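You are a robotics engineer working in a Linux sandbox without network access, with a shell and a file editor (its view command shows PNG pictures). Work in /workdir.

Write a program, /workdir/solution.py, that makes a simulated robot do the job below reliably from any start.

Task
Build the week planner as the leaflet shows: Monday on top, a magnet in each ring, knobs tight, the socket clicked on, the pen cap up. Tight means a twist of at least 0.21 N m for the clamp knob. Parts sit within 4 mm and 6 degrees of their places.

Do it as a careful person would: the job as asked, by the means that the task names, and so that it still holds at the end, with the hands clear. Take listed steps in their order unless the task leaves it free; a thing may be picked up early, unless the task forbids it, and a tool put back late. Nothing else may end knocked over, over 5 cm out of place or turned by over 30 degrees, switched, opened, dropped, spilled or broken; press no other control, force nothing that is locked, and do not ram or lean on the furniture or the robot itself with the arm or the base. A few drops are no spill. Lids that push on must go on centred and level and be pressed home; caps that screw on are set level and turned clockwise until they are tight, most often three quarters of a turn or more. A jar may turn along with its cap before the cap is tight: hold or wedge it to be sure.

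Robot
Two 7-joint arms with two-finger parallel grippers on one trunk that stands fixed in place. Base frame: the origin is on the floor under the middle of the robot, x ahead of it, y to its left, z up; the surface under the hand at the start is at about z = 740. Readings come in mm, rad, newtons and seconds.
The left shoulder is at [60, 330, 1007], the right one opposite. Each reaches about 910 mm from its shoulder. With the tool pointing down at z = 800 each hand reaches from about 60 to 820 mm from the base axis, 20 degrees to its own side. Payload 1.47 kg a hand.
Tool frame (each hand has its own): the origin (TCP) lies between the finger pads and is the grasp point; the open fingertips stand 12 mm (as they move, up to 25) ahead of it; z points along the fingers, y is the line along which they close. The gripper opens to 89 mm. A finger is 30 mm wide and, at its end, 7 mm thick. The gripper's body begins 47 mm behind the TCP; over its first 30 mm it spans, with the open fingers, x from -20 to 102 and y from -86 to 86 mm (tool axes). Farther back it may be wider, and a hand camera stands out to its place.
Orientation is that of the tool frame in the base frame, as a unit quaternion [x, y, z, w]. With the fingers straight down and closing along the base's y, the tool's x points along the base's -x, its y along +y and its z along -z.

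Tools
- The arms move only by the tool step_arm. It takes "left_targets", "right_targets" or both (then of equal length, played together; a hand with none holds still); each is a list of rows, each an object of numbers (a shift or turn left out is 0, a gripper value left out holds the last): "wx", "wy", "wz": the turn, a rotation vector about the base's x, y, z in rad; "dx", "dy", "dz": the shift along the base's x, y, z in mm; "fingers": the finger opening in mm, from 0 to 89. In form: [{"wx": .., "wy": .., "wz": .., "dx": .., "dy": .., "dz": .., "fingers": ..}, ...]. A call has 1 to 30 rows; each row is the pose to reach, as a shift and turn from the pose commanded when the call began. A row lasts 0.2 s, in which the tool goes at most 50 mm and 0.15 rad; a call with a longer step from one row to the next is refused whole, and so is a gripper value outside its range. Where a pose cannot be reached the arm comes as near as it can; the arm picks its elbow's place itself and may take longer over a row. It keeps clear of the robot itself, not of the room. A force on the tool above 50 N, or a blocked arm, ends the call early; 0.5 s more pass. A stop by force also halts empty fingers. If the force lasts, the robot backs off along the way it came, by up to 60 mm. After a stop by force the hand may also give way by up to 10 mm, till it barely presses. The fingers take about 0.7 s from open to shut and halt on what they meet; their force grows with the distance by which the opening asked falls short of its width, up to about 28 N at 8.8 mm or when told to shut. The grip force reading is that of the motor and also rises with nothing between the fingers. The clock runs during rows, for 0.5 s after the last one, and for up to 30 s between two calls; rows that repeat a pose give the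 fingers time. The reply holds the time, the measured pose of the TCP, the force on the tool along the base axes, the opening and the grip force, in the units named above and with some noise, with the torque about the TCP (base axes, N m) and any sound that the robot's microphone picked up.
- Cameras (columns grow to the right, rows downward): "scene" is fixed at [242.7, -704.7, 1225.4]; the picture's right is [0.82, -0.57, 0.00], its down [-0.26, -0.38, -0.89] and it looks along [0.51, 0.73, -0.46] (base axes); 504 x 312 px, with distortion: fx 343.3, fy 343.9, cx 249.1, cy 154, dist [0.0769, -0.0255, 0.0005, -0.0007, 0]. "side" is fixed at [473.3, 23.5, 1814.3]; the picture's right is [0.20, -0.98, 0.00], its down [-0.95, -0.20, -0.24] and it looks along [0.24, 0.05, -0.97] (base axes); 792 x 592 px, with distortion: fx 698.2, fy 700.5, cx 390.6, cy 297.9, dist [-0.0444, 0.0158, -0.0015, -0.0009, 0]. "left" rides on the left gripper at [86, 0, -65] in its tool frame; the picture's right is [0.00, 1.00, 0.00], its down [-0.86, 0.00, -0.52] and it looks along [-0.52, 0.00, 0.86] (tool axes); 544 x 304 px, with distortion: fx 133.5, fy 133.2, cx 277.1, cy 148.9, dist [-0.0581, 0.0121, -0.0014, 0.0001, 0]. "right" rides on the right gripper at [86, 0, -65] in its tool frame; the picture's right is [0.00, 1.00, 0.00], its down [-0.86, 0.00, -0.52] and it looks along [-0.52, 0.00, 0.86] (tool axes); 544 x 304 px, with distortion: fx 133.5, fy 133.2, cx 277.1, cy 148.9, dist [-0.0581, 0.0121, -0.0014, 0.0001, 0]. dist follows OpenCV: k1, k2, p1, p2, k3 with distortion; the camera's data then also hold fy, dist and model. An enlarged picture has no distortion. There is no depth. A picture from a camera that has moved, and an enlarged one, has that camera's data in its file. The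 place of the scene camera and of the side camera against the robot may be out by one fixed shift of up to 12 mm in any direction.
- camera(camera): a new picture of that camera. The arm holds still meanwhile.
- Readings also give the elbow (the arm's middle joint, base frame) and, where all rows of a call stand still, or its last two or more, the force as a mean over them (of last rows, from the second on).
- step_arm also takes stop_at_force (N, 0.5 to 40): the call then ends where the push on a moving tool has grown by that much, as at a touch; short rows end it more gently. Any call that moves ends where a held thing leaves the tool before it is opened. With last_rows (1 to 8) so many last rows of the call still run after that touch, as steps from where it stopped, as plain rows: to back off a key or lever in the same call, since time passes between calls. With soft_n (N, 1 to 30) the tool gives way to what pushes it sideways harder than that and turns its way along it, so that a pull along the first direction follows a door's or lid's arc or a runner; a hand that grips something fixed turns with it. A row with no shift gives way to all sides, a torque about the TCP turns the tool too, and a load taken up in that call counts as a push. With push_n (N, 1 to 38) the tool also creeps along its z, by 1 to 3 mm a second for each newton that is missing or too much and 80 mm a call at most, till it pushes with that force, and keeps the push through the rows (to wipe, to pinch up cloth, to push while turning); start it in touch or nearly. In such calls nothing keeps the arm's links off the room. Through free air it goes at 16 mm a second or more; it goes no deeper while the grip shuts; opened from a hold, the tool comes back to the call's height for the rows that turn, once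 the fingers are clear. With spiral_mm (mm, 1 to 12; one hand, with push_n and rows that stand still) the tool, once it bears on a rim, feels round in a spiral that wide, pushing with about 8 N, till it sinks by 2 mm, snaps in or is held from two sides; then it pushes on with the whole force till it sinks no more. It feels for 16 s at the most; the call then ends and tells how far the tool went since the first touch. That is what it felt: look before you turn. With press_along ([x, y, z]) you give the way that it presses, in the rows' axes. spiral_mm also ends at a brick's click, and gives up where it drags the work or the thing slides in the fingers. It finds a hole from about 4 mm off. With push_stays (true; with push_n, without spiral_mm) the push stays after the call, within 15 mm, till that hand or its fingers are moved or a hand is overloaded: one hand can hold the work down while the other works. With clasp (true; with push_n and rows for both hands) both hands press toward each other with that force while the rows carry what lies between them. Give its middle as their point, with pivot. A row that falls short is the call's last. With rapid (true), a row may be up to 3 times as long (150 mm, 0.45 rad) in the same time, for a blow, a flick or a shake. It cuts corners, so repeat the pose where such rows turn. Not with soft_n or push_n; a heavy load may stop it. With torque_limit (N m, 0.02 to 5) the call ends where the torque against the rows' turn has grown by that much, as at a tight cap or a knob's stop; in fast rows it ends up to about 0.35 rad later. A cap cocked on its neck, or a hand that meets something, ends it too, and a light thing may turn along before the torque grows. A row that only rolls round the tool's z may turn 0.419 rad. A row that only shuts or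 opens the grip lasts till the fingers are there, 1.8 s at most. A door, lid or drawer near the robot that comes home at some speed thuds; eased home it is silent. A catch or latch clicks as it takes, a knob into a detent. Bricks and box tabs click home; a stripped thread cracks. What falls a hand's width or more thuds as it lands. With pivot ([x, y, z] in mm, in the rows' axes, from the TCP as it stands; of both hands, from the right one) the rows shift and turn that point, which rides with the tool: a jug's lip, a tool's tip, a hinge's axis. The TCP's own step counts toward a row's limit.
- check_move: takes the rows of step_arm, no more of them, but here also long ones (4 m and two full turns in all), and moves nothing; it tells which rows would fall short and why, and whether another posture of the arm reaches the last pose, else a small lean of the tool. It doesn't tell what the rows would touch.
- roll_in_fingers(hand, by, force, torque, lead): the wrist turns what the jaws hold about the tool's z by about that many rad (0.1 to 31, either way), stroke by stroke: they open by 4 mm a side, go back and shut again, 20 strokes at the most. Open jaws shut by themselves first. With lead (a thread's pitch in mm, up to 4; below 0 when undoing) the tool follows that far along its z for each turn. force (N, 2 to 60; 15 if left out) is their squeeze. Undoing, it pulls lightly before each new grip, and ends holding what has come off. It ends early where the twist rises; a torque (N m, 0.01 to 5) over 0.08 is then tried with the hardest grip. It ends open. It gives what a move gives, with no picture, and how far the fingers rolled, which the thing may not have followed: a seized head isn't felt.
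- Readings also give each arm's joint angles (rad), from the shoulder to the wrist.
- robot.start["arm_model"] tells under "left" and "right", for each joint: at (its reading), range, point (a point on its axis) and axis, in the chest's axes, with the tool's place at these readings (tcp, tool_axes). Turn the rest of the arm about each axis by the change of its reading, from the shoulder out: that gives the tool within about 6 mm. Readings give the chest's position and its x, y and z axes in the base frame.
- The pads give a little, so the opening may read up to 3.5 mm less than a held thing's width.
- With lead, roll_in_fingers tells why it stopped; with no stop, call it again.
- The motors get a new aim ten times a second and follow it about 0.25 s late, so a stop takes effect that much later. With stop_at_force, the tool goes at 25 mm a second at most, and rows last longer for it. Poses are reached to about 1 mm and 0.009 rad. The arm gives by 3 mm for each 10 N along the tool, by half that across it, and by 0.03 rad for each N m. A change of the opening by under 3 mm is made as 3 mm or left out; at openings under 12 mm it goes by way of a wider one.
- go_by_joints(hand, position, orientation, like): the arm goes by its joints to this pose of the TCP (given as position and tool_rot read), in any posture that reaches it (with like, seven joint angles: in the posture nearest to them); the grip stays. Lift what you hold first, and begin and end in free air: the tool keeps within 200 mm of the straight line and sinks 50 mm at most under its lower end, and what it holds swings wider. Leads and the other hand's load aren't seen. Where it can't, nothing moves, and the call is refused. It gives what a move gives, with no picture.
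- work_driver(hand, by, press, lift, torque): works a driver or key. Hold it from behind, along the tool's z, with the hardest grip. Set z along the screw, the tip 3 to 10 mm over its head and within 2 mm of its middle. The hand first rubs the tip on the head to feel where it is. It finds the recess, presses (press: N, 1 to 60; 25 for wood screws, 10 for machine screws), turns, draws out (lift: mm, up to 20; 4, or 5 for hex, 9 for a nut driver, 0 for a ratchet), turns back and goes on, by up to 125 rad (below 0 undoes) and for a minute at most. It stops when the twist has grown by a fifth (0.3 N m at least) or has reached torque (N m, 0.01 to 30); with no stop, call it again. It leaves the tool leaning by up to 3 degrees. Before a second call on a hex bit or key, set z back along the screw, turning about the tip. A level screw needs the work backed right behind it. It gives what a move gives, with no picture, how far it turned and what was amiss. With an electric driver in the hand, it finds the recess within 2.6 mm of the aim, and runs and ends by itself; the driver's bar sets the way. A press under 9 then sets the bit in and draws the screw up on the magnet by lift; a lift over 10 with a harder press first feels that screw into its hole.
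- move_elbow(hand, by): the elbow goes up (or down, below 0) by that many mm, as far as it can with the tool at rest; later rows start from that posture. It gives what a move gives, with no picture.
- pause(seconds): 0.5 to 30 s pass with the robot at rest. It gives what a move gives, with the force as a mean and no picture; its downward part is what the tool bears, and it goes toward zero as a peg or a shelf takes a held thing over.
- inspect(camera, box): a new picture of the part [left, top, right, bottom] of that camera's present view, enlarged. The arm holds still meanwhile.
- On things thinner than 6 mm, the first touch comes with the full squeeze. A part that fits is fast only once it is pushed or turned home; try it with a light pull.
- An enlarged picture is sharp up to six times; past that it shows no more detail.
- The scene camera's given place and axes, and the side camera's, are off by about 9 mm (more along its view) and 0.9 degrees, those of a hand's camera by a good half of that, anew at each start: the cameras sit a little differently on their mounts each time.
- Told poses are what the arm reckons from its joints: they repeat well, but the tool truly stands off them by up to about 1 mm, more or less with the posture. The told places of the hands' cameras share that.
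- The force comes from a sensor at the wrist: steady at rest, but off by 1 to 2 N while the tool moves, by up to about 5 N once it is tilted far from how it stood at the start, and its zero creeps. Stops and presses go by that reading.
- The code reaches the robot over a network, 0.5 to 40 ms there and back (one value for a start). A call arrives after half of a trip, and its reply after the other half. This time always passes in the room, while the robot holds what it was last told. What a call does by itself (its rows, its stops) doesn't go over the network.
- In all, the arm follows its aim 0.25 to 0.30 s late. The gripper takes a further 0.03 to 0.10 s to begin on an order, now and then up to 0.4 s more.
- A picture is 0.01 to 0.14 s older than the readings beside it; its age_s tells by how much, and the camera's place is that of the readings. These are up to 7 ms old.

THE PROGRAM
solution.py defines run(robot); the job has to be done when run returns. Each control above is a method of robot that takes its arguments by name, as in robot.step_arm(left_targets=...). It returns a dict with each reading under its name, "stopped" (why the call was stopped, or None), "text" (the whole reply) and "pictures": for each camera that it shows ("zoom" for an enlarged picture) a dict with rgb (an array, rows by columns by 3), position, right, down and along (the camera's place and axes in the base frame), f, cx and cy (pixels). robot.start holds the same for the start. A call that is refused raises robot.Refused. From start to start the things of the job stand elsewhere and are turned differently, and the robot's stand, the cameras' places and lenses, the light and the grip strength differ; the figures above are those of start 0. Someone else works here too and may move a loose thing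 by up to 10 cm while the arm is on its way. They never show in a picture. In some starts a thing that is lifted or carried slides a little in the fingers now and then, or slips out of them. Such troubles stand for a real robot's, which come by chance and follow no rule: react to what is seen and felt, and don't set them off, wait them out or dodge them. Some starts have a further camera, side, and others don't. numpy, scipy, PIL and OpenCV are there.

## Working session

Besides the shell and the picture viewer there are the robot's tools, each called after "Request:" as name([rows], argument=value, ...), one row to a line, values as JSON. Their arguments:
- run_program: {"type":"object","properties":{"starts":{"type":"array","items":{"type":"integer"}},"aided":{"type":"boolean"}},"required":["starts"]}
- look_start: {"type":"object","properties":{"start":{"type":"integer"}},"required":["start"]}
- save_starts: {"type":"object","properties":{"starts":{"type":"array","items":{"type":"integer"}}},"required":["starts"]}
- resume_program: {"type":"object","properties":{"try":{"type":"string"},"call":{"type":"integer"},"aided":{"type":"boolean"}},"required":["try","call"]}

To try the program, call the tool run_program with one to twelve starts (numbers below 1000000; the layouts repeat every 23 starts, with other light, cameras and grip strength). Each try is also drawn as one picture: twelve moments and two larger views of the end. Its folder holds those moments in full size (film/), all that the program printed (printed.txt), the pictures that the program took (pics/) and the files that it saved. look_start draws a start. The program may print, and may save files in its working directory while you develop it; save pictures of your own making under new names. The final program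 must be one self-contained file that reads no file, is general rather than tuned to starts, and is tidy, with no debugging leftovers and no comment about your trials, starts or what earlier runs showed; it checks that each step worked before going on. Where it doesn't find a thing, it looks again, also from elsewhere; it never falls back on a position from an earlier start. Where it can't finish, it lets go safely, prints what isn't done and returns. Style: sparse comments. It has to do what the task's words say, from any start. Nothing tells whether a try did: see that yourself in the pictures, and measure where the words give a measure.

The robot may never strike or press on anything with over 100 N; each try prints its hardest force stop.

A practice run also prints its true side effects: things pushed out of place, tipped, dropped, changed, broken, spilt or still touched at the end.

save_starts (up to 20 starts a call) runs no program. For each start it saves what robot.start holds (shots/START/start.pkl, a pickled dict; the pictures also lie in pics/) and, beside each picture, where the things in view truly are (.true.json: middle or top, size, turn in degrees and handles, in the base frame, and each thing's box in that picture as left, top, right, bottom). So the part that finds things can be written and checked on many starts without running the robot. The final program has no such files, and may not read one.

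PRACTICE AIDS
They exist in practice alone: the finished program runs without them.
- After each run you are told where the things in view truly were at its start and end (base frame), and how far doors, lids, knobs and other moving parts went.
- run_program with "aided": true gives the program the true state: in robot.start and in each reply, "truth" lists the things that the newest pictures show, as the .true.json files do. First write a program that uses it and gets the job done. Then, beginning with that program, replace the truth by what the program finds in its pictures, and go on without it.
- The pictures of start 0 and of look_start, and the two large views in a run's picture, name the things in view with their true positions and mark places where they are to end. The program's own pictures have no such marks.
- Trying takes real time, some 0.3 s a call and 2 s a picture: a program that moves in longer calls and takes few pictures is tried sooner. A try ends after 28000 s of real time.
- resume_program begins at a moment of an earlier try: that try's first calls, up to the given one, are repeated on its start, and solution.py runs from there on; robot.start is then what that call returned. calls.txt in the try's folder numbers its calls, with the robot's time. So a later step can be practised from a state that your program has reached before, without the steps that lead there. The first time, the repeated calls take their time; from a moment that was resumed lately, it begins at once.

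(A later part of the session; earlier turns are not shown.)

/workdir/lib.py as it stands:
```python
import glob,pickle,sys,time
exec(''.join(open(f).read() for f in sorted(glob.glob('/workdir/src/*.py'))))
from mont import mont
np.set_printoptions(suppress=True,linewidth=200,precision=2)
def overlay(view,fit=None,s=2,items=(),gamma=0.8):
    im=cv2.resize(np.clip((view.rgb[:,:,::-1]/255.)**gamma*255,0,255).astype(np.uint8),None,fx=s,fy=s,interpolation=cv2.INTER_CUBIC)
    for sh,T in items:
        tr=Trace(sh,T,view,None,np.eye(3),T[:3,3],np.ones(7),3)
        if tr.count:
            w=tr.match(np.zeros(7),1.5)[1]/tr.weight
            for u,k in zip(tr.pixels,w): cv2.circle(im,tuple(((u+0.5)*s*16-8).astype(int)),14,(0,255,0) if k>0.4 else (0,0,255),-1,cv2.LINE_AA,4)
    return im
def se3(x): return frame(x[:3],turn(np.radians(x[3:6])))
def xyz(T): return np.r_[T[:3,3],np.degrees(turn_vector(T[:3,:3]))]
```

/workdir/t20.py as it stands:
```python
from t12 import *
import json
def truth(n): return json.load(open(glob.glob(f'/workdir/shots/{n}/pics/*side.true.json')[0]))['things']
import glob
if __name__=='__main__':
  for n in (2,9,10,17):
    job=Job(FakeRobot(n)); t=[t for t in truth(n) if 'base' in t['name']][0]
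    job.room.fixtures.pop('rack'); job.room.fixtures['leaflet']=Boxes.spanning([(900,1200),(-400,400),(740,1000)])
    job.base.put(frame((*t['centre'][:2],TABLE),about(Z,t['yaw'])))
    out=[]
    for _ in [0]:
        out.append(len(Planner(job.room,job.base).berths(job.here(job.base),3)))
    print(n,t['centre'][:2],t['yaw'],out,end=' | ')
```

```bash
cd /workdir; sed -n 200,402p src/h_handling.py; cat src/i_job.py
```

```text
            part.regrip(best.pose)
            part.looks = None
        return best.quality <= 0.3 or change[0] < 8 and change[1] < 5

    def confirm(self, arm, part):
        """Checks that a part sits where it was put."""
        sigma = (2, 2, 2, 1, 1, 1)
        sighting = Sighting(part.kind, part.pose, [self.view_on_site(arm, part, grown(part, part.pose, 30))], sigma)
        if sighting.quality < 0.25 or np.linalg.norm(placed(sighting.pose, part.shape.middle) - part.centre) > 4:
            part.put(part.pose)
            raise Trouble(f'the {part.name} is not in its place')

    def take(self, part, leg):
        berth, giver = leg.take, part.carrier
        arm, hold = berth.arm, berth.hold
        if not isinstance(giver, Arm):
            part.put(berth.pose, giver)
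            self.make_way(arm.other, part.centre)
        tool = part.pose @ berth.grasp
        arm.travel(backed(tool), [tool, shifted(tool, berth.spot.lift)], leg.like, berth.opening)
        self.look_at(arm, part)
        tool = part.pose @ berth.grasp
        if arm.line(backed(tool, 35)) or arm.line(tool, 5, stop_at_force=8):
            arm.line(backed(tool))
            raise Trouble(f'something is in the way of the {part.name}')
        arm.grip(max(hold.width - 12, 0))
        if not max(hold.width - 4.5, 2) < arm.width < hold.width + 2.5:
            arm.grip(berth.opening)
            arm.line(backed(tool))
            raise Trouble(f'the {part.name} is not between the fingers')
        part.put(arm.pose @ inverse(hold.tool), arm)
        part.hold, part.looks = hold, None
        self.look_in_hand(arm, part)
        if isinstance(giver, Arm):
            giver.grip(min(giver.width + 16, 89))
            giver.line(backed(giver.aim))
            self.park(giver)
        else:
            arm.shift(berth.spot.lift, 15)
        self.look_in_hand(arm, part)

    def carry(self, part, berth):
        """Brings the held part to where its straight way into the spot begins."""
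        arm = berth.arm
        tool = berth.pose @ inverse(part.offset)
        self.make_way(arm.other, tool[:3, 3])
        arm.travel(shifted(tool, berth.spot.lift), [tool, berth.spot.way_out(tool)])
        self.look_in_hand(arm, part)

    def bring(self, part, goal):
        """Carries the part to just before the goal, changing the hold on the way if need be."""
        if isinstance(part.carrier, Arm):
            berth = Planner(self.room, part).berth(part.carrier, part.hold, goal)
            if berth:
                self.carry(part, berth)
                return berth
            self.put_away(part.carrier, part)
        for _ in range(4):
            planner, start = Planner(self.room, part), self.here(part)
            legs = planner.direct(start, goal)
            if not legs and part.kind.slender:
                legs = planner.handover(start, goal)
            if legs:
                for leg in legs:
                    self.take(part, leg)
                    self.carry(part, leg.leave)
                return legs[-1].leave
            if not planner.berths(start, 1):
                self.clear_round(part)
                continue
            stops = self.free_spots(part, RELAY_POINTS, part.kind.ups, (0, 90, 180, 270)[:1 if part.kind.round else 4])
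            legs = planner.relay(start, stops, goal)
            if not legs:
                break
            self.take(part, legs[0])
            self.carry(part, legs[0].leave)
            self.set_down(part, legs[0].leave)
        raise Trouble(f'there is no way to bring the {part.name} to its place')

    def attempt(self, step, *arguments):
        """Runs a step; after a mishap it frees the hands, looks round again and repeats it."""
        for _ in range(TRIES - 1):
            try:
                return step(*arguments)
            except Trouble:
                self.recover()
        return step(*arguments)

    def recover(self):
        for arm in self.room.arms:
            for part in [part for part in self.room.parts if part.carrier is arm]:
                self.put_away(arm, part)
        self.survey()

    def put_away(self, arm, part):
        """Sets a held part down wherever its hold allows."""
        if arm.width < max(part.hold.width - 4.5, 2):
            return part.put(None)
        planner, kind = Planner(self.room, part), part.kind
        near = [np.clip(part.centre[:2], (0, -450), (620, 450)), *RELAY_POINTS]
        for spot in self.free_spots(part, near, kind.ups, (0, 90, 45, 135)):
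            for poses in (spot.poses, [T @ flip for T in spot.poses for flip in kind.lookalikes]):
                berth = planner.berth(arm, part.hold, Spot(poses))
                if berth:
                    self.carry(part, berth)
                    return self.set_down(part, berth)
        raise Trouble(f'there is no room to put the {part.name} down')

    def insert(self, part, goal, depth, suits=lambda hold: True, press=5.0, slack=3.0):
        """Brings a part over a seat of this depth and lowers it in; where it catches on the rim, it tries round about."""
        spot, offsets = Spot([goal @ spin for spin in part.kind.spins], (depth + ABOVE_RIM) * Z, suits), list(SEARCH)
        for _ in range(3):
            berth = self.bring(part, spot)
            arm, goal, rim = berth.arm, berth.pose, shifted(berth.pose, depth * Z)
            lowered = arm.body().at(frame(-spot.lift))
            points = np.vstack([placed(T, part.kind.inner[:30]) for T in (part.pose, rim, goal)])
            self.watch(arm.other, points, arm.pose[:3, 1], [part], [lowered, lowered.at(frame(-HOVER * arm.pose[:3, 2]))])
            aside = unit(np.cross(Z, arm.pose[:3, 1]))
            while offsets and self.line_up(part, rim):
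                across, along = offsets.pop(0)
                if self.lower(part, shifted(goal, across * aside + along * np.cross(aside, Z)), depth, press) < slack:
                    return berth
                arm.shift((goal[2, 3] - part.pose[2, 3]) * Z + spot.lift, 8)
            if not offsets:
                break
        raise Trouble(f'the {part.name} does not go in')

    @staticmethod
    def lower(part, goal, depth, press):
        """Moves a held part to its seat in small steps, giving way sideways, till it bears; tells what is left to go."""
        arm, tool, up = part.carrier, goal @ inverse(part.offset), goal[:3, 2]
        arm.line(shifted(tool, (depth + ABOVE_RIM) * up), 10)
        arm.line(shifted(tool, (depth + 4) * up), 5, stop_at_force=5)
        arm.shift(0 * up)
        rest, height, nudges = arm.wrench, depth + 3, 0
        while height > -6:
            stopped = arm.line(shifted(tool, height * up), 4, stop_at_force=press + 3)
            force, torque = arm.wrench - rest
            push, reached = force @ up, (part.pose - goal)[:3, 3] @ up
            side = force - push * up
            if reached > 4.5 and (stopped or push > 3.5 or abs(torque @ tool[:3, 1]) > 0.25 and push > 1.2):
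                if np.linalg.norm(side) < 0.5 or nudges == 4:
                    break
                tool, height, nudges = shifted(tool, 0.8 * unit(side)), reached - 0.3, nudges + 1
            elif stopped or push > press:
                break
            else:
                tool = shifted(tool, 0.2 * (side - np.clip(side, -0.6, 0.6)))
                height -= 1 if height > depth - 6 or height < 4.5 else min(height - 4, 10)
        return (part.pose - goal)[:3, 3] @ up

    def clear_round(self, part):
        """Moves aside the neighbour that keeps the fingers off the part."""
        loose = [other for other in self.room.parts[1:] if other.carrier is None and other.pose is not None]
        for other in sorted(loose, key=lambda p: p.boxes.clearance(part.boxes, 99))[:4]:
            if other is not part and Planner(self.room, part, [other]).berths(self.here(part), 1):
                return self.move_aside(other, part.boxes)
        raise Trouble(f'the {part.name} is out of reach')

    def move_aside(self, part, away_from=None):
        planner, start = Planner(self.room, part), self.here(part)
        up = max(part.kind.ups, key=lambda v: abs(v @ part.pose[2, :3]))
        up = up * np.sign(up @ part.pose[2, :3])
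        yaw = heading(part.pose[:3, :3] @ part.kind.resting(up)[0, :3])
        near = [np.clip(part.centre[:2], (0, -450), (620, 450)), *RELAY_POINTS]
        for spot in self.free_spots(part, near, [up], [yaw], away_from):
            for leg in planner.direct(start, spot):
                self.take(part, leg)
                self.carry(part, leg.leave)
                return self.set_down(part, leg.leave)
        raise Trouble(f'the {part.name} cannot be moved aside')

    def let_go(self, part, berth, carrier=None):
        arm = berth.arm
        part.put(berth.pose, carrier)
        arm.grip(berth.opening)
        arm.line(berth.spot.way_out(arm.aim), 20)

    def set_down(self, part, berth):
        arm = berth.arm
        tool = berth.pose @ inverse(part.offset)
        arm.line(shifted(tool, 5 * Z), 15)
        arm.line(shifted(tool, -1.5 * Z), 1, stop_at_force=6)
        self.let_go(part, berth)
        self.look_at(arm, part)

    def free_spots(self, part, near, ups, yaws, away_from=None):
        """Clear places on the table, nearest first to each of the given points in turn."""
        taken = Boxes.join([self.room.boxes([part]), self.reserved, self.room.fixtures['leaflet'],
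                            self.room.fixtures['rack'], away_from or self.reserved])
        grid = np.array([(x, y) for x in np.arange(self.edge + 40, 800, 20) for y in range(-560, 580, 20)])
        for (up, yaw), point in itertools.product(itertools.product(ups, yaws), near):
            for x, y in grid[np.argsort(np.linalg.norm(grid - point, axis=1))[:250]]:
                T = part.kind.resting(up, x, y, yaw)
                if placed(T, part.shape.corners)[:, 0].min() > self.edge + 22 and part.shape.boxes.at(T).clearance(taken) > 27:
                    yield Spot([T @ spin for spin in part.kind.spins])
                    break

    def here(self, part):
        """The spot where a part lies, with a lift that takes it out of any seat."""
        others = self.room.boxes([other for other in self.room.parts if other is part or other.rides(part)])
        lift = next((z for z in range(45, 200, 15) if part.boxes.at(frame(z * Z)).clearance(others) > 1), 45)
        return Spot([part.pose @ spin for spin in part.kind.spins], (lift + 10 * (lift > 45)) * Z, loose=True)


# ---------------------------------------------------------------- the job

KNOB_TORQUE = 0.3
SIDES = (('right', 1), ('left', -1))


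class Job(Handler):
    def __init__(self, robot):
        super().__init__(Room(robot))
        self.base, self.rail = Part('base', base_kind()), Part('head rail', rail_kind())
        self.posts = self.several('post', post_kind(), 2)
        self.strips = [Part(f'{day} strip', strip_kind(colour)) for day, colour in DAYS.items()]
        self.knobs, self.magnets = self.several('knob', knob_kind(), 2), self.several('magnet', magnet_kind(), 5)
        self.eraser, self.socket = Part('eraser', eraser_kind()), Part('socket', socket_kind())
        self.pen = Part('pen', pen_kind())
        self.rings = {}
        self.room.parts = [self.base, self.rail, *self.posts, *self.strips, self.pen, self.socket, *self.magnets,
                           self.eraser, *self.knobs]

    @staticmethod
    def several(name, kind, count):
        return [Part(name, kind) for _ in range(count)]

    def place_base(self):
        """Draws the base near and squares it, so that both hands reach all of the finished planner."""
        base = self.base
        small = [*self.magnets, *self.knobs, self.socket, self.eraser]
        fixed = Boxes.join([self.room.boxes([base, *small]), self.room.fixtures['rack'], self.room.fixtures['leaflet']])
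        zone = Boxes.spanning([(-140, 140), (-66, 60), (0, 40)])

        def in_the_way(T):
            return [part for part in small if part.pose is not None and zone.at(T).clearance(part.boxes) < 10]

        def cost(T):
            squeeze = 30 - base.shape.boxes.at(T).clearance(fixed)
            return len(in_the_way(T)) + abs(T[0, 3] - 624) / 30 + abs(T[1, 3]) / 80 + (squeeze / 12) ** 2

        goal = min((frame((x, y, TABLE), about(Z, -90)) for x in range(616, 641, 8) for y in range(-20, 130, 8)), key=cost)
        self.reserved = Boxes.spanning([(-150, 150), (-75, 200), (0, 40)]).at(goal)
        for part in in_the_way(goal):
            self.move_aside(part)
        spot = Spot([goal], 35 * Z)
        if not Planner(self.room, base).direct(self.here(base), spot):
            ways = [(base.centre[0] - 690) * np.array([-1, slope, 0]) for slope in (0, -0.2, 0.2, -0.4, 0.4)]
            way = max(ways, key=lambda way: min(base.boxes.at(frame(s * way)).clearance(fixed, 20) for s in (0.3, 0.6, 1)))
            self.reserved = Boxes.join([self.reserved, zone.at(base.pose)])
            for part in in_the_way(shifted(base.pose, way)):
                self.move_aside(part)
            self.rake(way)
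        self.set_down(base, self.bring(base, spot))

    def rake(self, way):
        """Drags the base nearer with the fingertips hooked behind its ridge."""
        base, opening = self.base, 60
        for pitch, arm in itertools.product((30, 40, 50), self.room.arms):
            R, behind = tool_axes(90, pitch), 45 + 13 * np.tan(np.radians(pitch))
            hook = frame((0, behind, RIDGE_TOP - 13) - R @ (-16, 0, fingertip(opening)), R)
            tool, obstacles = base.pose @ hook, arm.obstacles()
            poses = [shifted(tool, 50 * Z), tool, shifted(tool, way)]
            if gripper_boxes(opening).at(tool).clearance(obstacles) > 2 and len(arm.postures(poses, obstacles)[1]):
                self.make_way(arm.other, base.centre)
                arm.travel(poses[0], poses[1:], opening=opening)
                self.look_at(arm, base)
                if not arm.line(base.pose @ hook, 5, stop_at_force=6):
                    arm.shift(way, 8, stop_at_force=20)
                arm.shift(5 * base.pose[:3, 1])
                arm.shift(50 * Z)
                base.put(shifted(base.pose, way))
                return self.survey()
        raise Trouble('the base is out of reach')

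    def site(self, x, y, z, R=np.eye(3)):
        return self.base.pose @ frame((x, y, z), R)

    def fit_in(self, part, goal, depth, **options):
        if any(max(gap(part.pose, goal @ spin)) < 3 for spin in part.kind.spins):
            return part.put(part.pose, self.base)
        berth = self.insert(part, goal, depth, **options)
        self.let_go(part, berth, self.base)
        self.confirm(berth.arm.other, part)

    def stand_post(self, side):
        post = max((post for post in self.posts if not post.rides(self.base)), key=lambda p: p.centre[1])
        self.fit_in(post, self.site(side * HOLE_X, RIDGE_Y, POST_FOOT, about(Z, 90 + 90 * side)), RIDGE_TOP - POST_FOOT)

    def slide_strip(self, level):
        height = RIDGE_TOP + level * STRIP_HEIGHT
        self.fit_in(self.strips[level], self.site(0, RIDGE_Y, height), POST_FOOT + POST_BODY - height)

    def lay_rail(self):
        self.fit_in(self.rail, self.site(0, RIDGE_Y, POST_FOOT + POST_BODY), POST_LENGTH - POST_BODY)

    def screw_knob(self, side):
        goal = self.site(side * STUD_X, RIDGE_Y, RAIL_TOP)
        knob = self.nearest(self.knobs, goal)
        berth = self.insert(knob, goal, POST_FOOT + POST_LENGTH - RAIL_TOP, lambda hold: hold.tool[2, 2] < -0.999, slack=20)
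        arm = berth.arm
        self.park(arm.other)
        seated = berth.pose @ inverse(knob.offset)
        knob.put(berth.pose, self.base)
        for _ in range(9):
            reply = self.room.call('roll_in_fingers', hand=arm.hand, by=8.5, torque=KNOB_TORQUE, lead=1.25)
            arm.aim = arm.pose
            if 'rose to the torque' in reply['text']:
                break
            arm.line(frame(seated[:3, 3] + 2 * Z, tool_axes(heading(arm.aim[:3, 0]), 0)), 5, stop_at_force=8)
        else:
            raise Trouble('the knob does not get tight')
        self.let_go(knob, berth, self.base)
        self.confirm(arm, knob)

    def nearest(self, parts, goal):
        return min((part for part in parts if not part.rides(self.base)), key=lambda part: np.linalg.norm(part.centre - goal[:3, 3]))

    def find_rings(self):
        """Looks at the planner from the front for where the rings are printed."""
        arm, faces = self.room.left, [placed(strip.pose, strip.kind.inner[:20]) for strip in self.strips]
        self.make_way(arm.other, self.base.centre)
        self.watch(arm, np.vstack(faces), self.base.pose[:3, 1], self.strips)
        view = self.view_on_site(arm, None, np.vstack([grown(strip, strip.pose, 15) for strip in self.strips]))
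        places = np.arange(-85, 85, 0.5)
        for level, strip in enumerate(self.strips):
            def light(radius):
                ring = circle(radius, 0)[:, [0, 2, 1]] + [0, -3, STRIP_HEIGHT / 2]
                points = placed(strip.pose, ring + np.outer(places, X)[:, None])
                return sample(view.image, view.project(points)).sum(2)

            contrast = np.percentile(np.minimum(light(10), light(14)) / light(12), 25, axis=1)
            if contrast.max() < 1.05:
                raise Trouble(f'the ring on the {strip.name} is not to be seen')
            self.rings[level] = strip.pose @ frame((places[contrast.argmax()], -3, STRIP_HEIGHT / 2), about(X, 90))

    def stick_magnet(self, level):
        goal = self.rings[level]
        magnet = self.nearest(self.magnets, goal)
        berth = self.bring(magnet, Spot([goal @ spin for spin in magnet.kind.spins], 35 * goal[:3, 2]))
        arm = berth.arm
        surround = placed(goal, circle(60, 0))
        view = self.view_on_site(arm, magnet, surround)
        magnet.regrip(view.pose @ inverse(arm.pose @ arm.mount) @ magnet.pose)
        if self.lower(magnet, berth.pose, 0, 1.2) > 4:
            raise Trouble('something keeps the magnet off its ring')
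        def miss():
            sighting = Sighting(magnet.kind, berth.pose, [self.view_on_site(arm, magnet, surround)], (3, 3, 0.7, 0.5, 0.5, 0), goal[:3, :3])
            off = placed(inverse(goal), sighting.pose[:3, 3]); say('MISS', off, '%.2f' % sighting.quality, truly(magnet), arm.wrench.ravel())
            return off
        miss()
        magnet.put(berth.pose, self.base)
        for _ in range(3):
            arm.grip(berth.opening)
            off = goal[:3, :3] @ (miss() * [1, 1, 0])
            if np.linalg.norm(off) < 1.5:
                break
            arm.shift(off, 5)
            arm.grip(4)
            arm.shift(-off, 1, stop_at_force=10)
            miss()
        self.let_go(magnet, berth, self.base)
        miss()

    def stow_eraser(self):
        self.fit_in(self.eraser, self.site(*POCKET, POCKET_FLOOR), PLATE_TOP - POCKET_FLOOR)

    def stand_socket(self):
        berth = self.insert(self.socket, self.site(*SOCKET_STUD, PLATE_TOP), 8, slack=6)
        self.let_go(self.socket, berth, self.base)

    def click_socket(self):
        """Presses the socket home with a fingertip on either side of its rim."""
        top, opening = self.site(*SOCKET_STUD, SOCKET_TOP), 15
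        for pitch, yaw, arm in itertools.product((15, 25, 35), (90, -90), self.room.arms[::-1]):
            R = tool_axes(90, pitch) @ about(Z, yaw - 90)
            edge = np.array([-16 * np.sign(yaw), 0, fingertip(opening)])
            tool, obstacles = top @ frame(-R @ edge, R), arm.obstacles([self.socket])
            poses = [backed(shifted(tool, 15 * Z), 40), shifted(tool, 15 * Z), shifted(tool, -10 * Z)]
            if gripper_boxes(opening).at(tool).clearance(obstacles) > 8 and len(arm.postures(poses, obstacles)[1]):
                break
        else:
            raise Trouble('no hand can press on the socket')
        self.make_way(arm.other, top[:3, 3])
        arm.travel(poses[0], poses[1:], opening=opening)
        arm.line(poses[1], 10)
        arm.shift(0 * Z)
        rest = arm.wrench
        arm.line(tool, 3, stop_at_force=4)
        for _ in range(20):
            force = (arm.wrench - rest)[0]
            say('press', pitch, yaw, arm.hand, (arm.pose - tool)[:3, 3], force, (arm.wrench - rest)[1])
            if force[2] > 39:
                break
            arm.shift(np.r_[0.15 * force[:2], -1.2])
        arm.line(poses[1], 5)
        arm.line(poses[0])
        arm.grip(60)
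        self.confirm(arm, self.socket)

    def stand_pen(self):
        self.fit_in(self.pen, self.site(*SOCKET_STUD, PEN_FLOOR), SOCKET_TOP - PEN_FLOOR)

    def steps(self):
        yield 'finding the parts', self.start
        yield 'placing the base', self.place_base
        yield from ((f'the {name} post', self.stand_post, side) for name, side in SIDES)
        yield from ((f'the {day} strip', self.slide_strip, level) for level, day in enumerate(DAYS))
        yield 'the head rail', self.lay_rail
        yield from ((f'the {name} knob', self.screw_knob, side) for name, side in SIDES)
        yield 'finding the rings', self.find_rings
        yield from ((f'the {day} magnet', self.stick_magnet, level) for level, day in reversed(list(enumerate(DAYS))))
        yield 'the eraser', self.stow_eraser
        yield 'standing the socket', self.stand_socket
        yield 'clicking the socket on', self.click_socket
        yield 'the pen', self.stand_pen
```

```bash
cd /workdir; cat probes/log.py probes/p18.py; cat cfg.py build.sh last.sh d2.sh dry_hooks.py
```

```text
import pickle, os, time, traceback
LOG = []
_out = open('dev.txt', 'w')
np.set_printoptions(suppress=True, linewidth=200, precision=2, legacy='1.25')
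CALLS = [0]
def say(*a):
    print(f'[{CALLS[0]}]', *a, file=_out); _out.flush()
def xyz(T): return np.r_[T[:3,3],np.degrees(turn_vector(T[:3,:3]))]
_call = Room.call
def call(self, control, **k):
    try: r = _call(self, control, **k)
    except Trouble as e:
        say('REFUSED', control, {a: np.round(b, 2) for a, b in k.items() if a in ('position', 'like')}, self.readings.get(k.get('hand', 'left') + '_joint angles'), str(e)[:200]); CALLS[0] += 1; raise
    CALLS[0] += 1
    if r.get('truth') and control == 'inspect': TRUTH['things'] = r['truth']['things'] if isinstance(r['truth'], dict) else r['truth']
    extra = [l for l in r['text'].split('\n') if not l.startswith(('t:', 'left_', 'right_', 'chest', 'left joints', 'right joints')) and 'joints allow' not in l] if control not in ('inspect', 'camera') else []
    if (r.get('stopped') or extra) and not (len(extra) == 1 and 'as much as was asked' in extra[0]): say('  ~', control, ' | '.join(extra).replace('the force on the tool changed by as much as was asked; the commanded pose now lies on the row\'s line, as far along as the tool got', 'TOUCH')[:300])
    return r
Room.call = call
_picture = Arm.picture
def picture(self, points=None, least=91):
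    v = _picture(self, points, least); v.index = len(LOG)
    LOG.append(dict(rgb=v.rgb, f=v.f, cx=v.centre[0], cy=v.centre[1], pose=v.pose, tool=self.pose, hand=self.hand, w=self.width, tag=TAG[0], mount=self.mount, white=self.white, call=CALLS[0], fits=[], view=v))
    return v
Arm.picture = picture
_sighting = Sighting.__init__
def sighting(self, kind, guess, views, sigma, *a, **k):
    _sighting(self, kind, guess, views, sigma, *a, **k)
    if not QUIET[0]:
        name = NAMES.get(id(kind))
        for v in views: LOG[v.index]['fits'].append((name, guess, self.pose, sigma, a))
        say('  see', name, [v.index for v in views], 'q %.2f n %d mm %.2f' % (self.quality, self.fit.count, self.mismatch), 'd', placed(self.pose, kind.shape.middle) - placed(guess, kind.shape.middle), np.degrees(turn_vector(self.pose[:3,:3] @ guess[:3,:3].T)))
Sighting.__init__ = sighting
QUIET, NAMES, TAG = [False], {}, ['']
_identify = Handler.identify
def identify(self, parts, former, views):
    QUIET[0] = True; t0 = time.time()
    lost = [p for p in parts if p.pose is None]
    try: return _identify(self, parts, former, views)
    finally:
        QUIET[0] = False
        say('found', views[0].index, views[-1].index, round(time.time() - t0, 1), '; '.join(f'{p.name[:4]} ' + ('MISSING' if p.pose is None else str(p.centre.round().astype(int))) for p in lost))
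Handler.identify = identify
_gone = Handler.gone
def gone(self, part, views):
    QUIET[0] = True
    try: return _gone(self, part, views)
    finally: QUIET[0] = False
Handler.gone = gone
def traced(cls, name, show):
    f = getattr(cls, name)
    def g(self, *a, **k):
        t0 = time.time(); r = f(self, *a, **k); say(name, show(self, r, *a), '%.1fs' % (time.time() - t0)); return r
    setattr(cls, name, g)
def pose_words(T):
    z = T[:3, 2]; return f'{T[:3,3].round().astype(int)} z{z.round(2)} x{T[:3,0].round(1)}'
def leg_words(legs): return ' + '.join(f'{l.take.arm.hand} c{l.cost:.1f} h{l.take.hold.tool[:3,3].round()} o{l.take.opening} {pose_words(l.take.pose @ l.take.grasp)} -> {pose_words(l.leave.pose @ l.leave.grasp)}' for l in legs) or 'NONE'
traced(Planner, 'relay', lambda s, r, *a: s.part.name + ' ' + leg_words(r)); traced(Planner, 'handover', lambda s, r, *a: s.part.name + ' ' + leg_words(r))
_take = Handler.take
def take(self, part, leg):
    say('TAKE', part.name, leg_words([leg])); _take(self, part, leg); say('  held', leg.take.arm.width, truly(part))
Handler.take = take
TRUTH = {}
def truly(part):
    word = part.name.split()[-1]
    things = [t for t in TRUTH.get('things', []) if word in t['name']]
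    if not things or part.pose is None: return ''
    mid = np.array([0, 0, 20.]) if word == 'base' else part.shape.middle
    c = placed(part.pose, mid); t = min(things, key=lambda t: np.linalg.norm(t['centre'] - c))
    return f"true{(t['centre'] - c).round(1)} y{t['yaw']:.0f} t{t['tilt']}"
_lower = Handler.lower
def lower(part, goal, *a, **k):
    arm = part.carrier; _line = arm.line; rec = []
    def line(T, *a, **k):
        s = _line(T, *a, **k); rec.append((xyz(inverse(goal) @ part.pose), arm.wrench)); return s
    arm.line = line
    try: return _lower(part, goal, *a, **k)
    finally:
        del arm.line
        rest = rec[2][1]; W = np.array([(w - rest).ravel() for _, w in rec[2:]])
        say('  lower end', rec[-1][0].round(1), 'F', W[-1].round(1), 'steps', len(rec), 'maxlat %.1f maxT %.2f' % (np.abs(W[:, :2]).max(), np.abs(W[:, 3:]).max()), 'Fz', ' '.join('%.0f:%.0f' % (p[2], (w[0] - rest[0]) @ goal[:3, 2]) for p, w in rec[3:] if abs((w[0] - rest[0]) @ goal[:3, 2]) > 1))
Handler.lower = staticmethod(lower)
_line_up = Handler.line_up
def line_up(self, part, seat):
    r = _line_up(self, part, seat); say('  lined', r, truly(part), 'base', truly(self.base)); return r
Handler.line_up = line_up
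_confirm = Handler.confirm
def confirm(self, arm, part):
    try: return _confirm(self, arm, part)
    finally: say('  CONFIRM', part.name, truly(part), 'base', truly(self.base))
Handler.confirm = confirm
_fit = Fit.__init__
def fit(self, shots, guess, sigma, *a, **k):
    _fit(self, shots, guess, sigma, *a, **k)
    if shots[0][0].spacing == 2.5:
        v = shots[0][1]; c = k.get('pivot'); c = guess[:3, 3] if c is None else c
        LOG[v.index]['built'] = (vars(shots[0][0]), self.pose)
        say('  site', v.index, 'q %.2f n %d' % (self.score, self.count), 'd', placed(self.pose @ inverse(guess), c) - c, np.degrees(turn_vector(self.pose[:3,:3] @ guess[:3,:3].T)), 'eye', v.eye.round())
Fit.__init__ = fit
_trouble = Trouble.__init__
def trouble(self, *a): _trouble(self, *a); say('TROUBLE', str(self)[:150])
Trouble.__init__ = trouble
def save():
    for p in LOG: v = p.pop('view'); p['blockers'] = vars(v.blockers); p['pose2'] = v.pose
    for p in LOG:
        if 'built' in p: p['built'] = ({k: v for k, v in p['built'][0].items() if k not in ('boxes', 'rows')}, p['built'][1])
    pickle.dump(LOG, open('log.pkl', 'wb'))
def cube(c, r): return np.array(c) + r * np.array(list(itertools.product((-1, 1), repeat=3)))
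def plain(job, v):
    if isinstance(v, Part): return ('@part', job.room.parts.index(v))
    if isinstance(v, Arm): return ('@arm', v.hand)
    if isinstance(v, Boxes): return ('@boxes', vars(v))
    if isinstance(v, Hold): return ('@hold', vars(v))
    if isinstance(v, dict): return {k: plain(job, x) for k, x in v.items()}
    if isinstance(v, list): return [plain(job, x) for x in v]
    return v
def live(job, v):
    if isinstance(v, tuple) and len(v) == 2 and isinstance(v[0], str) and v[0][0] == '@':
        return job.room.parts[v[1]] if v[0] == '@part' else getattr(job.room, v[1]) if v[0] == '@arm' else Hold(**v[1]) if v[0] == '@hold' else Boxes(**v[1])
    if isinstance(v, dict): return {k: live(job, x) for k, x in v.items()}
    if isinstance(v, list): return [live(job, x) for x in v]
    return v
def state(job):
    drop = ('room', 'robot', 'kind', 'shape', 'chain', 'lens', 'readings', 'arms', 'steps')
    return [(o, {k: v for k, v in vars(o).items() if k not in drop}) for o in [job, job.room, *job.room.arms, *job.room.parts]]
def checkpoint(job, name):
    st = {k: v for k, v in START[0].items() if k != 'truth'}
    pickle.dump((CALLS[0], st, {k: v for k, v in job.room.readings.items() if k not in ('pictures', 'truth')}, [plain(job, d) for o, d in state(job)]), open(f'ck_{CALLS[0]}.pkl', 'wb'))
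    pass
START, T0 = [None], time.time()
def make_job(robot, resume=None):
    if resume:
        CALLS[0], st, readings, states = pickle.load(open(f'/workdir/runs/{resume[0]}/ck_{resume[1]}.pkl', 'rb'))
        class Shim:
            start = st
            def __getattr__(s, n): return getattr(robot, n)
        job = Job(Shim()); START[0] = st
        job.room.readings.update(readings); job.room.readings.update(robot.start)
        for (o, _), d in zip(state(job), states): vars(o).update(live(job, d))
    else:
        job = Job(robot); START[0] = robot.start
    NAMES.update({id(p.kind): i for i, p in enumerate(job.room.parts)}); NAMES.update({id(p.kind): p.name.split()[-1] if 'strip' not in p.name else p.kind.colour for p in job.room.parts})
    return job
def run(robot):
    try: main(robot)
    except Exception: say('CRASH', ' | '.join(l.strip() for l in traceback.format_exc().split('\n') if '~~' not in l and '^^' not in l)[-700:]); print('crash')
    finally: save()
import json
def main(robot):
    cfg = json.load(open('/workdir/cfg.json'))
    job = make_job(robot, cfg.get('resume')); N = int(os.getcwd().split('start')[-1])
    def go(*ix):
        S = list(job.steps())
        for i in ix:
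            name, step, *a = S[i]; say('STEP', i, name, 't', round(job.room.readings['t']), 'real', round(time.time() - T0))
            try: job.attempt(step, *a) if i < 12 or i == 18 else step(*a)
            except Exception:
                say('CRASH', ' | '.join(l.strip() for l in traceback.format_exc().split('\n') if '~~' not in l and '^^' not in l)[-400:]); job.recover()
            checkpoint(job, name)
    for line in cfg['steps']:
        try: exec(line, dict(globals(), job=job, N=N, go=go))
        except Exception:
            say('CRASH', ' | '.join(l.strip() for l in traceback.format_exc().split('\n') if '~~' not in l and '^^' not in l)[-400:]); job.recover()
def ghost(job):
    job.room.fixtures['ghost'] = Boxes.spanning([(-110, 110), (17, 23), (40, 190)]).at(job.base.pose)


def magtest(job, level, x, at, want, ops, step=0.7, high=0):
    goal = job.strips[level].pose @ frame((x, -3, 15), about(X, 90)); out = goal[:3, 2]
    m = min(job.magnets, key=lambda m: np.linalg.norm(m.centre[:2] - at))
    planner = Planner(job.room, m)
    for h in planner.holds[:60]:
        poses = [shifted(goal, high * Z) @ s for s in m.kind.spins if abs(abs((goal @ s @ h.tool)[2, 1]) - want) < 0.1]
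        spot = Spot(poses, 35 * out, lambda hold: hold is h)
        if poses and planner.direct(job.here(m), spot): break
    b = job.bring(m, spot); arm = b.arm; tool = b.pose @ inverse(m.offset)
    def true():
        arm.picture(cube(goal[:3, 3], 30)); t = min((t for t in TRUTH['things'] if 'magnet' in t['name']), key=lambda t: np.linalg.norm(t['centre'] - goal[:3, 3]))
        return str(np.r_[placed(inverse(goal), t['centre']).round(), t['tilt']].astype(int))
    arm.line(shifted(tool, 4 * out), 5); arm.shift(0 * Z); rest = arm.wrench[0]; rec = []
    def go(d):
        arm.shift(d); f = goal[:3, :3].T @ (arm.wrench[0] - rest)
        rec.append('%.1f:%.1f' % ((arm.pose - tool)[:3, 3] @ out, f[2]) + ('(%.0f,%.0f)' % tuple(f[:2]) if np.abs(f[:2]).max() > 0.9 else '')); return f[2]
    for op in ops.split():
        k, v = op[0], float(op[1:]); rec.append('|' + op)
        if k == 'p':
            for _ in range(14):
                if go(-step * out) > v: break
        if k == 'u':
            for _ in range(5):
                if go(step * out) < -v: break
        if k == 'o': rec.append(true()); arm.grip(v); rec.append(true())
        if k == 'z': go(v * Z)
        if k == 'x': go(v * goal[:3, 0])
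    say('PROFILE', ' '.join(rec))
    m.put(b.pose, job.base); arm.grip(36); arm.line(backed(arm.aim))
import sys, json
a=sys.argv[1:]; res=None
if a[0][0]=='@': r,c=a[0][1:].split(':'); res=[r,int(c)]; a=a[1:]
json.dump(dict(resume=res,steps=a),open('/workdir/cfg.json','w'))
#!/bin/bash
# usage: build.sh [extra dev files...]
cd /workdir
cat src/*.py "$@" > solution.py
python3 -c "import ast;ast.parse(open('solution.py').read())" && wc -l solution.py
#!/bin/bash
# last.sh [width] [from-regex] [run index from end] : dev log of the newest run
d=$(ls -d /workdir/runs/* | tail -${3:-1} | head -1); echo $d; grep -v 'identify\|\] handover\|\] relay' $d/dev.txt | awk "/${2:-.}/{f=1} f" | sed 's/  */ /g; s/\[ /[/g; s/ \]/]/g; s/-0\.\([] ]\)/0\1/g; s/\([0-9]\)\.\([] ]\)/\1\2/g' | cut -c1-${1:-200}
#!/bin/bash
# d2.sh layouts... : dry runs on two cores
export OMP_NUM_THREADS=1 OPENBLAS_NUM_THREADS=1; cd /workdir
printf '%s\n' "$@" | xargs -P 2 -I{} sh -c 'python3 dry.py {} 2>&1 | tail -3' | cut -c1-600
def find_rings(self):
    arm, faces = self.room.left, [placed(strip.pose, strip.kind.inner[:20]) for strip in self.strips]
    self.make_way(arm.other, self.base.centre)
    self.watch(arm, np.vstack(faces), self.base.pose[:3, 1], self.strips)
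    for l,(s,x) in enumerate(zip(self.strips,(34,-36,70,0,34))): self.rings[l]=self.site(x,17,55+30*l,about(X,90))
Job.find_rings=find_rings
def stick(self, level):
    goal = self.rings[level]; magnet = self.nearest(self.magnets, goal)
    berth = self.bring(magnet, Spot([goal @ spin for spin in magnet.kind.spins], 35 * goal[:3, 2]))
    self.lower(magnet, berth.pose); self.let_go(magnet, berth, self.base)
Job.stick_magnet=stick
def live(job, v):
    if isinstance(v, tuple) and len(v) == 2 and isinstance(v[0], str) and v[0][0] == '@':
        return job.room.parts[v[1]] if v[0] == '@part' else getattr(job.room, v[1]) if v[0] == '@arm' else Hold(**v[1]) if v[0] == '@hold' else Boxes(**v[1])
    if isinstance(v, dict): return {k: live(job, x) for k, x in v.items()}
    if isinstance(v, list): return [live(job, x) for x in v]
    return v
def load(run, call):
    _, st, readings, states = pickle.load(open(glob.glob(f'/workdir/runs/{run}*/ck_{call}.pkl')[0], 'rb'))
    robot = Dry(0); robot.start = st; job = Job(robot); robot.room = job.room; robot.notes = []; robot.takes = 0; robot.step = ''
    job.room.readings.update(readings)
    for o, d in zip([job, job.room, *job.room.arms, *job.room.parts], states): vars(o).update(live(job, d))
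    return job
def fixt(job):
    for k in ('rack', 'leaflet'):
        b = job.room.fixtures[k]; print(k, b.centres[0].round(), b.halves[0].round(), round(heading(b.axes[0][:, 0])))
```

```bash
cd /workdir; for d in $(ls -d runs/* | tail -22); do echo "$d $(stat -c %y $d/dev.txt 2>/dev/null | cut -c6-19) calls $(wc -l < $d/calls.txt) $(grep STEP $d/dev.txt | tail -1)"; done; nproc; cat dry.py
```

```text
runs/012_start0 01-03 10:49:36 calls 104 
runs/013_start0 01-03 10:51:48 calls 113 
runs/014_start0 01-03 11:04:03 calls 192 
runs/015_start0 01-03 11:06:35 calls 184 
runs/016_start0 01-03 11:08:36 calls 173 
runs/017_start0 01-03 11:15:12 calls 360 
runs/018_start0 01-03 11:19:54 calls 284 
runs/019_start1 01-03 11:27:07 calls 140 
runs/020_start1 01-03 11:39:40 calls 377 
runs/021_start0 01-03 11:49:22 calls 288 
runs/022_start0 01-03 11:57:49 calls 489 
runs/023_start0 01-03 12:04:06 calls 430 
runs/024_start0 01-03 12:05:58 calls 58 
runs/025_start0 01-03 12:15:21 calls 585 
runs/026_start2 01-03 12:27:38 calls 670 
runs/027_start9 01-03 12:43:31 calls 637 
runs/028_start0 01-03 13:24:10 calls 1305 [1140] STEP 18 the eraser t 1599 real 1619
runs/029_start1 01-03 14:03:41 calls 1113 [1092] STEP 21 the pen t 1579 real 1998
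runs/030_start9 01-03 14:16:46 calls 507 [361] STEP 5 the Thursday strip t 420 real 417
runs/031_start4 01-03 14:36:13 calls 486 [307] STEP 5 the Thursday strip t 351 real 311
runs/032_start4 01-03 14:47:56 calls 574 
runs/033_start4 01-03 14:53:36 calls 560 
2
"""dry.py LAYOUT.. : kinematic rehearsal without vision"""
from t20 import *
import traceback
LAY=pickle.load(open('/workdir/layouts.pkl','rb')); VERB='v' in sys.argv
def say(*a):
    if VERB: print('   ',*a)
import lib; lib.say=lambda *a: None
class Dry(FakeRobot):
    class Refused(Exception): pass
    def __init__(s,n): super().__init__(n); s.floor=dict(left=0,right=0); s.t=0; s.calls=0
    def reply(s,hand,q,T,w=None):
        s.t+=1.5; s.calls+=1
        r={'t':s.t,'stopped':None,'text':'rose to the torque, heard: click',hand+'_joint angles':q,hand+'_position':T[:3,3],hand+'_tool_rot':Rotation.from_matrix(T[:3,:3]).as_quat()}
        if w is not None:
            if w>s.floor[hand]: s.floor[hand]=0
            r[hand+'_grip_width']=max(w,s.floor[hand])
        return r
    def go_by_joints(s,hand,position,orientation,like): return s.reply(hand,np.array(like),frame(position,Rotation.from_quat(orientation).as_matrix()))
    def roll_in_fingers(s,hand,**k): a=getattr(s.room,hand); return s.reply(hand,a.joints,a.pose,44)
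    def step_arm(s,left_targets=None,right_targets=None,**k):
        a=s.room.left if left_targets else s.room.right; rows=left_targets or right_targets
        P=[frame(a.aim[:3,3]+[r['dx'],r['dy'],r['dz']],turn([r['wx'],r['wy'],r['wz']])@a.aim[:3,:3]) for r in rows]
        tr,good=a.chain.follow([a.joints],P)
        if not good[0]: s.notes.append('short:'+s.step)
        return s.reply(a.hand,tr[0,-1],P[-1],rows[-1].get('fingers'))
def pose_words(T): return f'{T[:3,3].round().astype(int)} z{T[:3,2].round(2)} x{T[:3,0].round(1)}'
def leg_words(l): return f'{l.take.arm.hand} c{l.cost:.1f} h{l.take.hold.tool[:3,3].round()} o{l.take.opening} {pose_words(l.take.pose @ l.take.grasp)} -> {pose_words(l.leave.pose @ l.leave.grasp)}'
_take=Handler.take
def take(s,part,leg):
    say('TAKE',part.name,leg_words(leg)); r=s.room.robot; r.takes+=1; g=leg.take.arm.grip
    def grip(o): r.floor[leg.take.arm.hand]=leg.take.hold.width; g(o)
    leg.take.arm.grip=grip
    try: _take(s,part,leg)
    finally: del leg.take.arm.grip
Handler.take=take
nop=lambda *a,**k: None
Handler.look_at=Handler.look_in_hand=Handler.confirm=Handler.survey=nop; Handler.line_up=lambda *a: True
def lower(part,goal,*a,**k): part.carrier.line(goal@inverse(part.offset)); return 0
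Handler.lower=staticmethod(lower)
class V0:
    def __init__(s,arm): s.pose=arm.pose@arm.mount
Handler.view_on_site=lambda s,arm,*a: V0(arm)
exec(open('/workdir/dry_hooks.py').read())
def setup(n):
    robot=Dry(n); job=Job(robot); robot.room=room=job.room; robot.notes=[]; robot.takes=0; robot.step=''; L=LAY[n%23]; job.edge=487
    room.fixtures['rack']=Boxes.spanning([(595,765),(277,433),(TABLE,TABLE+17)]); room.fixtures['leaflet']=Boxes(**L['leaflet'])
    by=lambda w:[t for t in L['truth'] if w in t['name']]
    def put(p,t,up,yaw):
        T=p.kind.resting(np.array(up,float),*t['centre'][:2],yaw); p.put(shifted(T,(t['foot_top_z'][0]-TABLE)*Z))
    t=by('base')[0]; job.base.put(frame((*t['centre'][:2],TABLE),about(Z,t['yaw'])))
    for p,t in zip(job.posts,by('post')):
        put(p,t,Y,t['yaw']+90)
        if p.pose[1,0]>0: put(p,t,-Y,t['yaw']+90)
        if p.pose[0,2]<0: p.put(p.pose@p.kind.lookalikes[1])
    put(job.rail,by('rail')[0],Z,by('rail')[0]['yaw'])
    for p,t in zip(job.strips,by('strip')):
        up=Z if t['tilt']<45 else Y if (n%23,p.kind.colour) in ((7,'green'),(12,'pink')) else -Y
        put(p,t,up,t['yaw'])
        if p.pose[1,0]>0: put(p,t,up,t['yaw']+180)
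    for p,t in zip(job.magnets,by('magnet')): put(p,t,Z,0)
    t=(by('eraser') or [dict(centre=[860,-340,753],yaw=0,foot_top_z=[740])])[0]; put(job.eraser,t,Z,t['yaw'])
    put(job.pen,dict(centre=[825,320,751],foot_top_z=[743]),X,90)
    if job.pen.pose[1,2]>0: job.pen.put(job.pen.pose@job.pen.kind.lookalikes[1])
    for p,T in zip(job.knobs,L['knobs']+[job.knobs[0].kind.resting(Z,530,-420),job.knobs[0].kind.resting(Z,620,-430)]): p.put(T)
    job.socket.put((L['socket']+[job.socket.kind.resting(Z,740,-350)])[0])
    job.park(room.left); room.right.travel(frame((600,30,TABLE+280),tool_axes(0,30)))
    return job
def rehearse(n,upto=99):
    job=setup(n); r=job.room.robot; out=[]; t0=time.time()
    for i,(name,step,*a) in enumerate(list(job.steps())[:upto]):
        if i==0: continue
        r.step=str(i); r.takes=0; say('STEP',i,name); t1=time.process_time()
        try: step(*a)
        except Trouble as e:
            out.append(f'{i}:FAIL({e})')
            try: job.recover()
            except Trouble as e: out.append(f'RECOVER({e})'); break
            continue
        if r.takes>1 or time.process_time()-t1>25: out.append(f'{i}:{r.takes}'+(f'/{time.process_time()-t1:.0f}s' if time.process_time()-t1>25 else ''))
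    if upto==99: print(n,job.base.pose[:2,3].round(),*out,*set(r.notes),r.calls,f'{time.time()-t0:.0f}s',flush=True)
    return job
if __name__=='__main__':
    for n in sys.argv[1:]:
        if n.isdigit(): rehearse(int(n))
```

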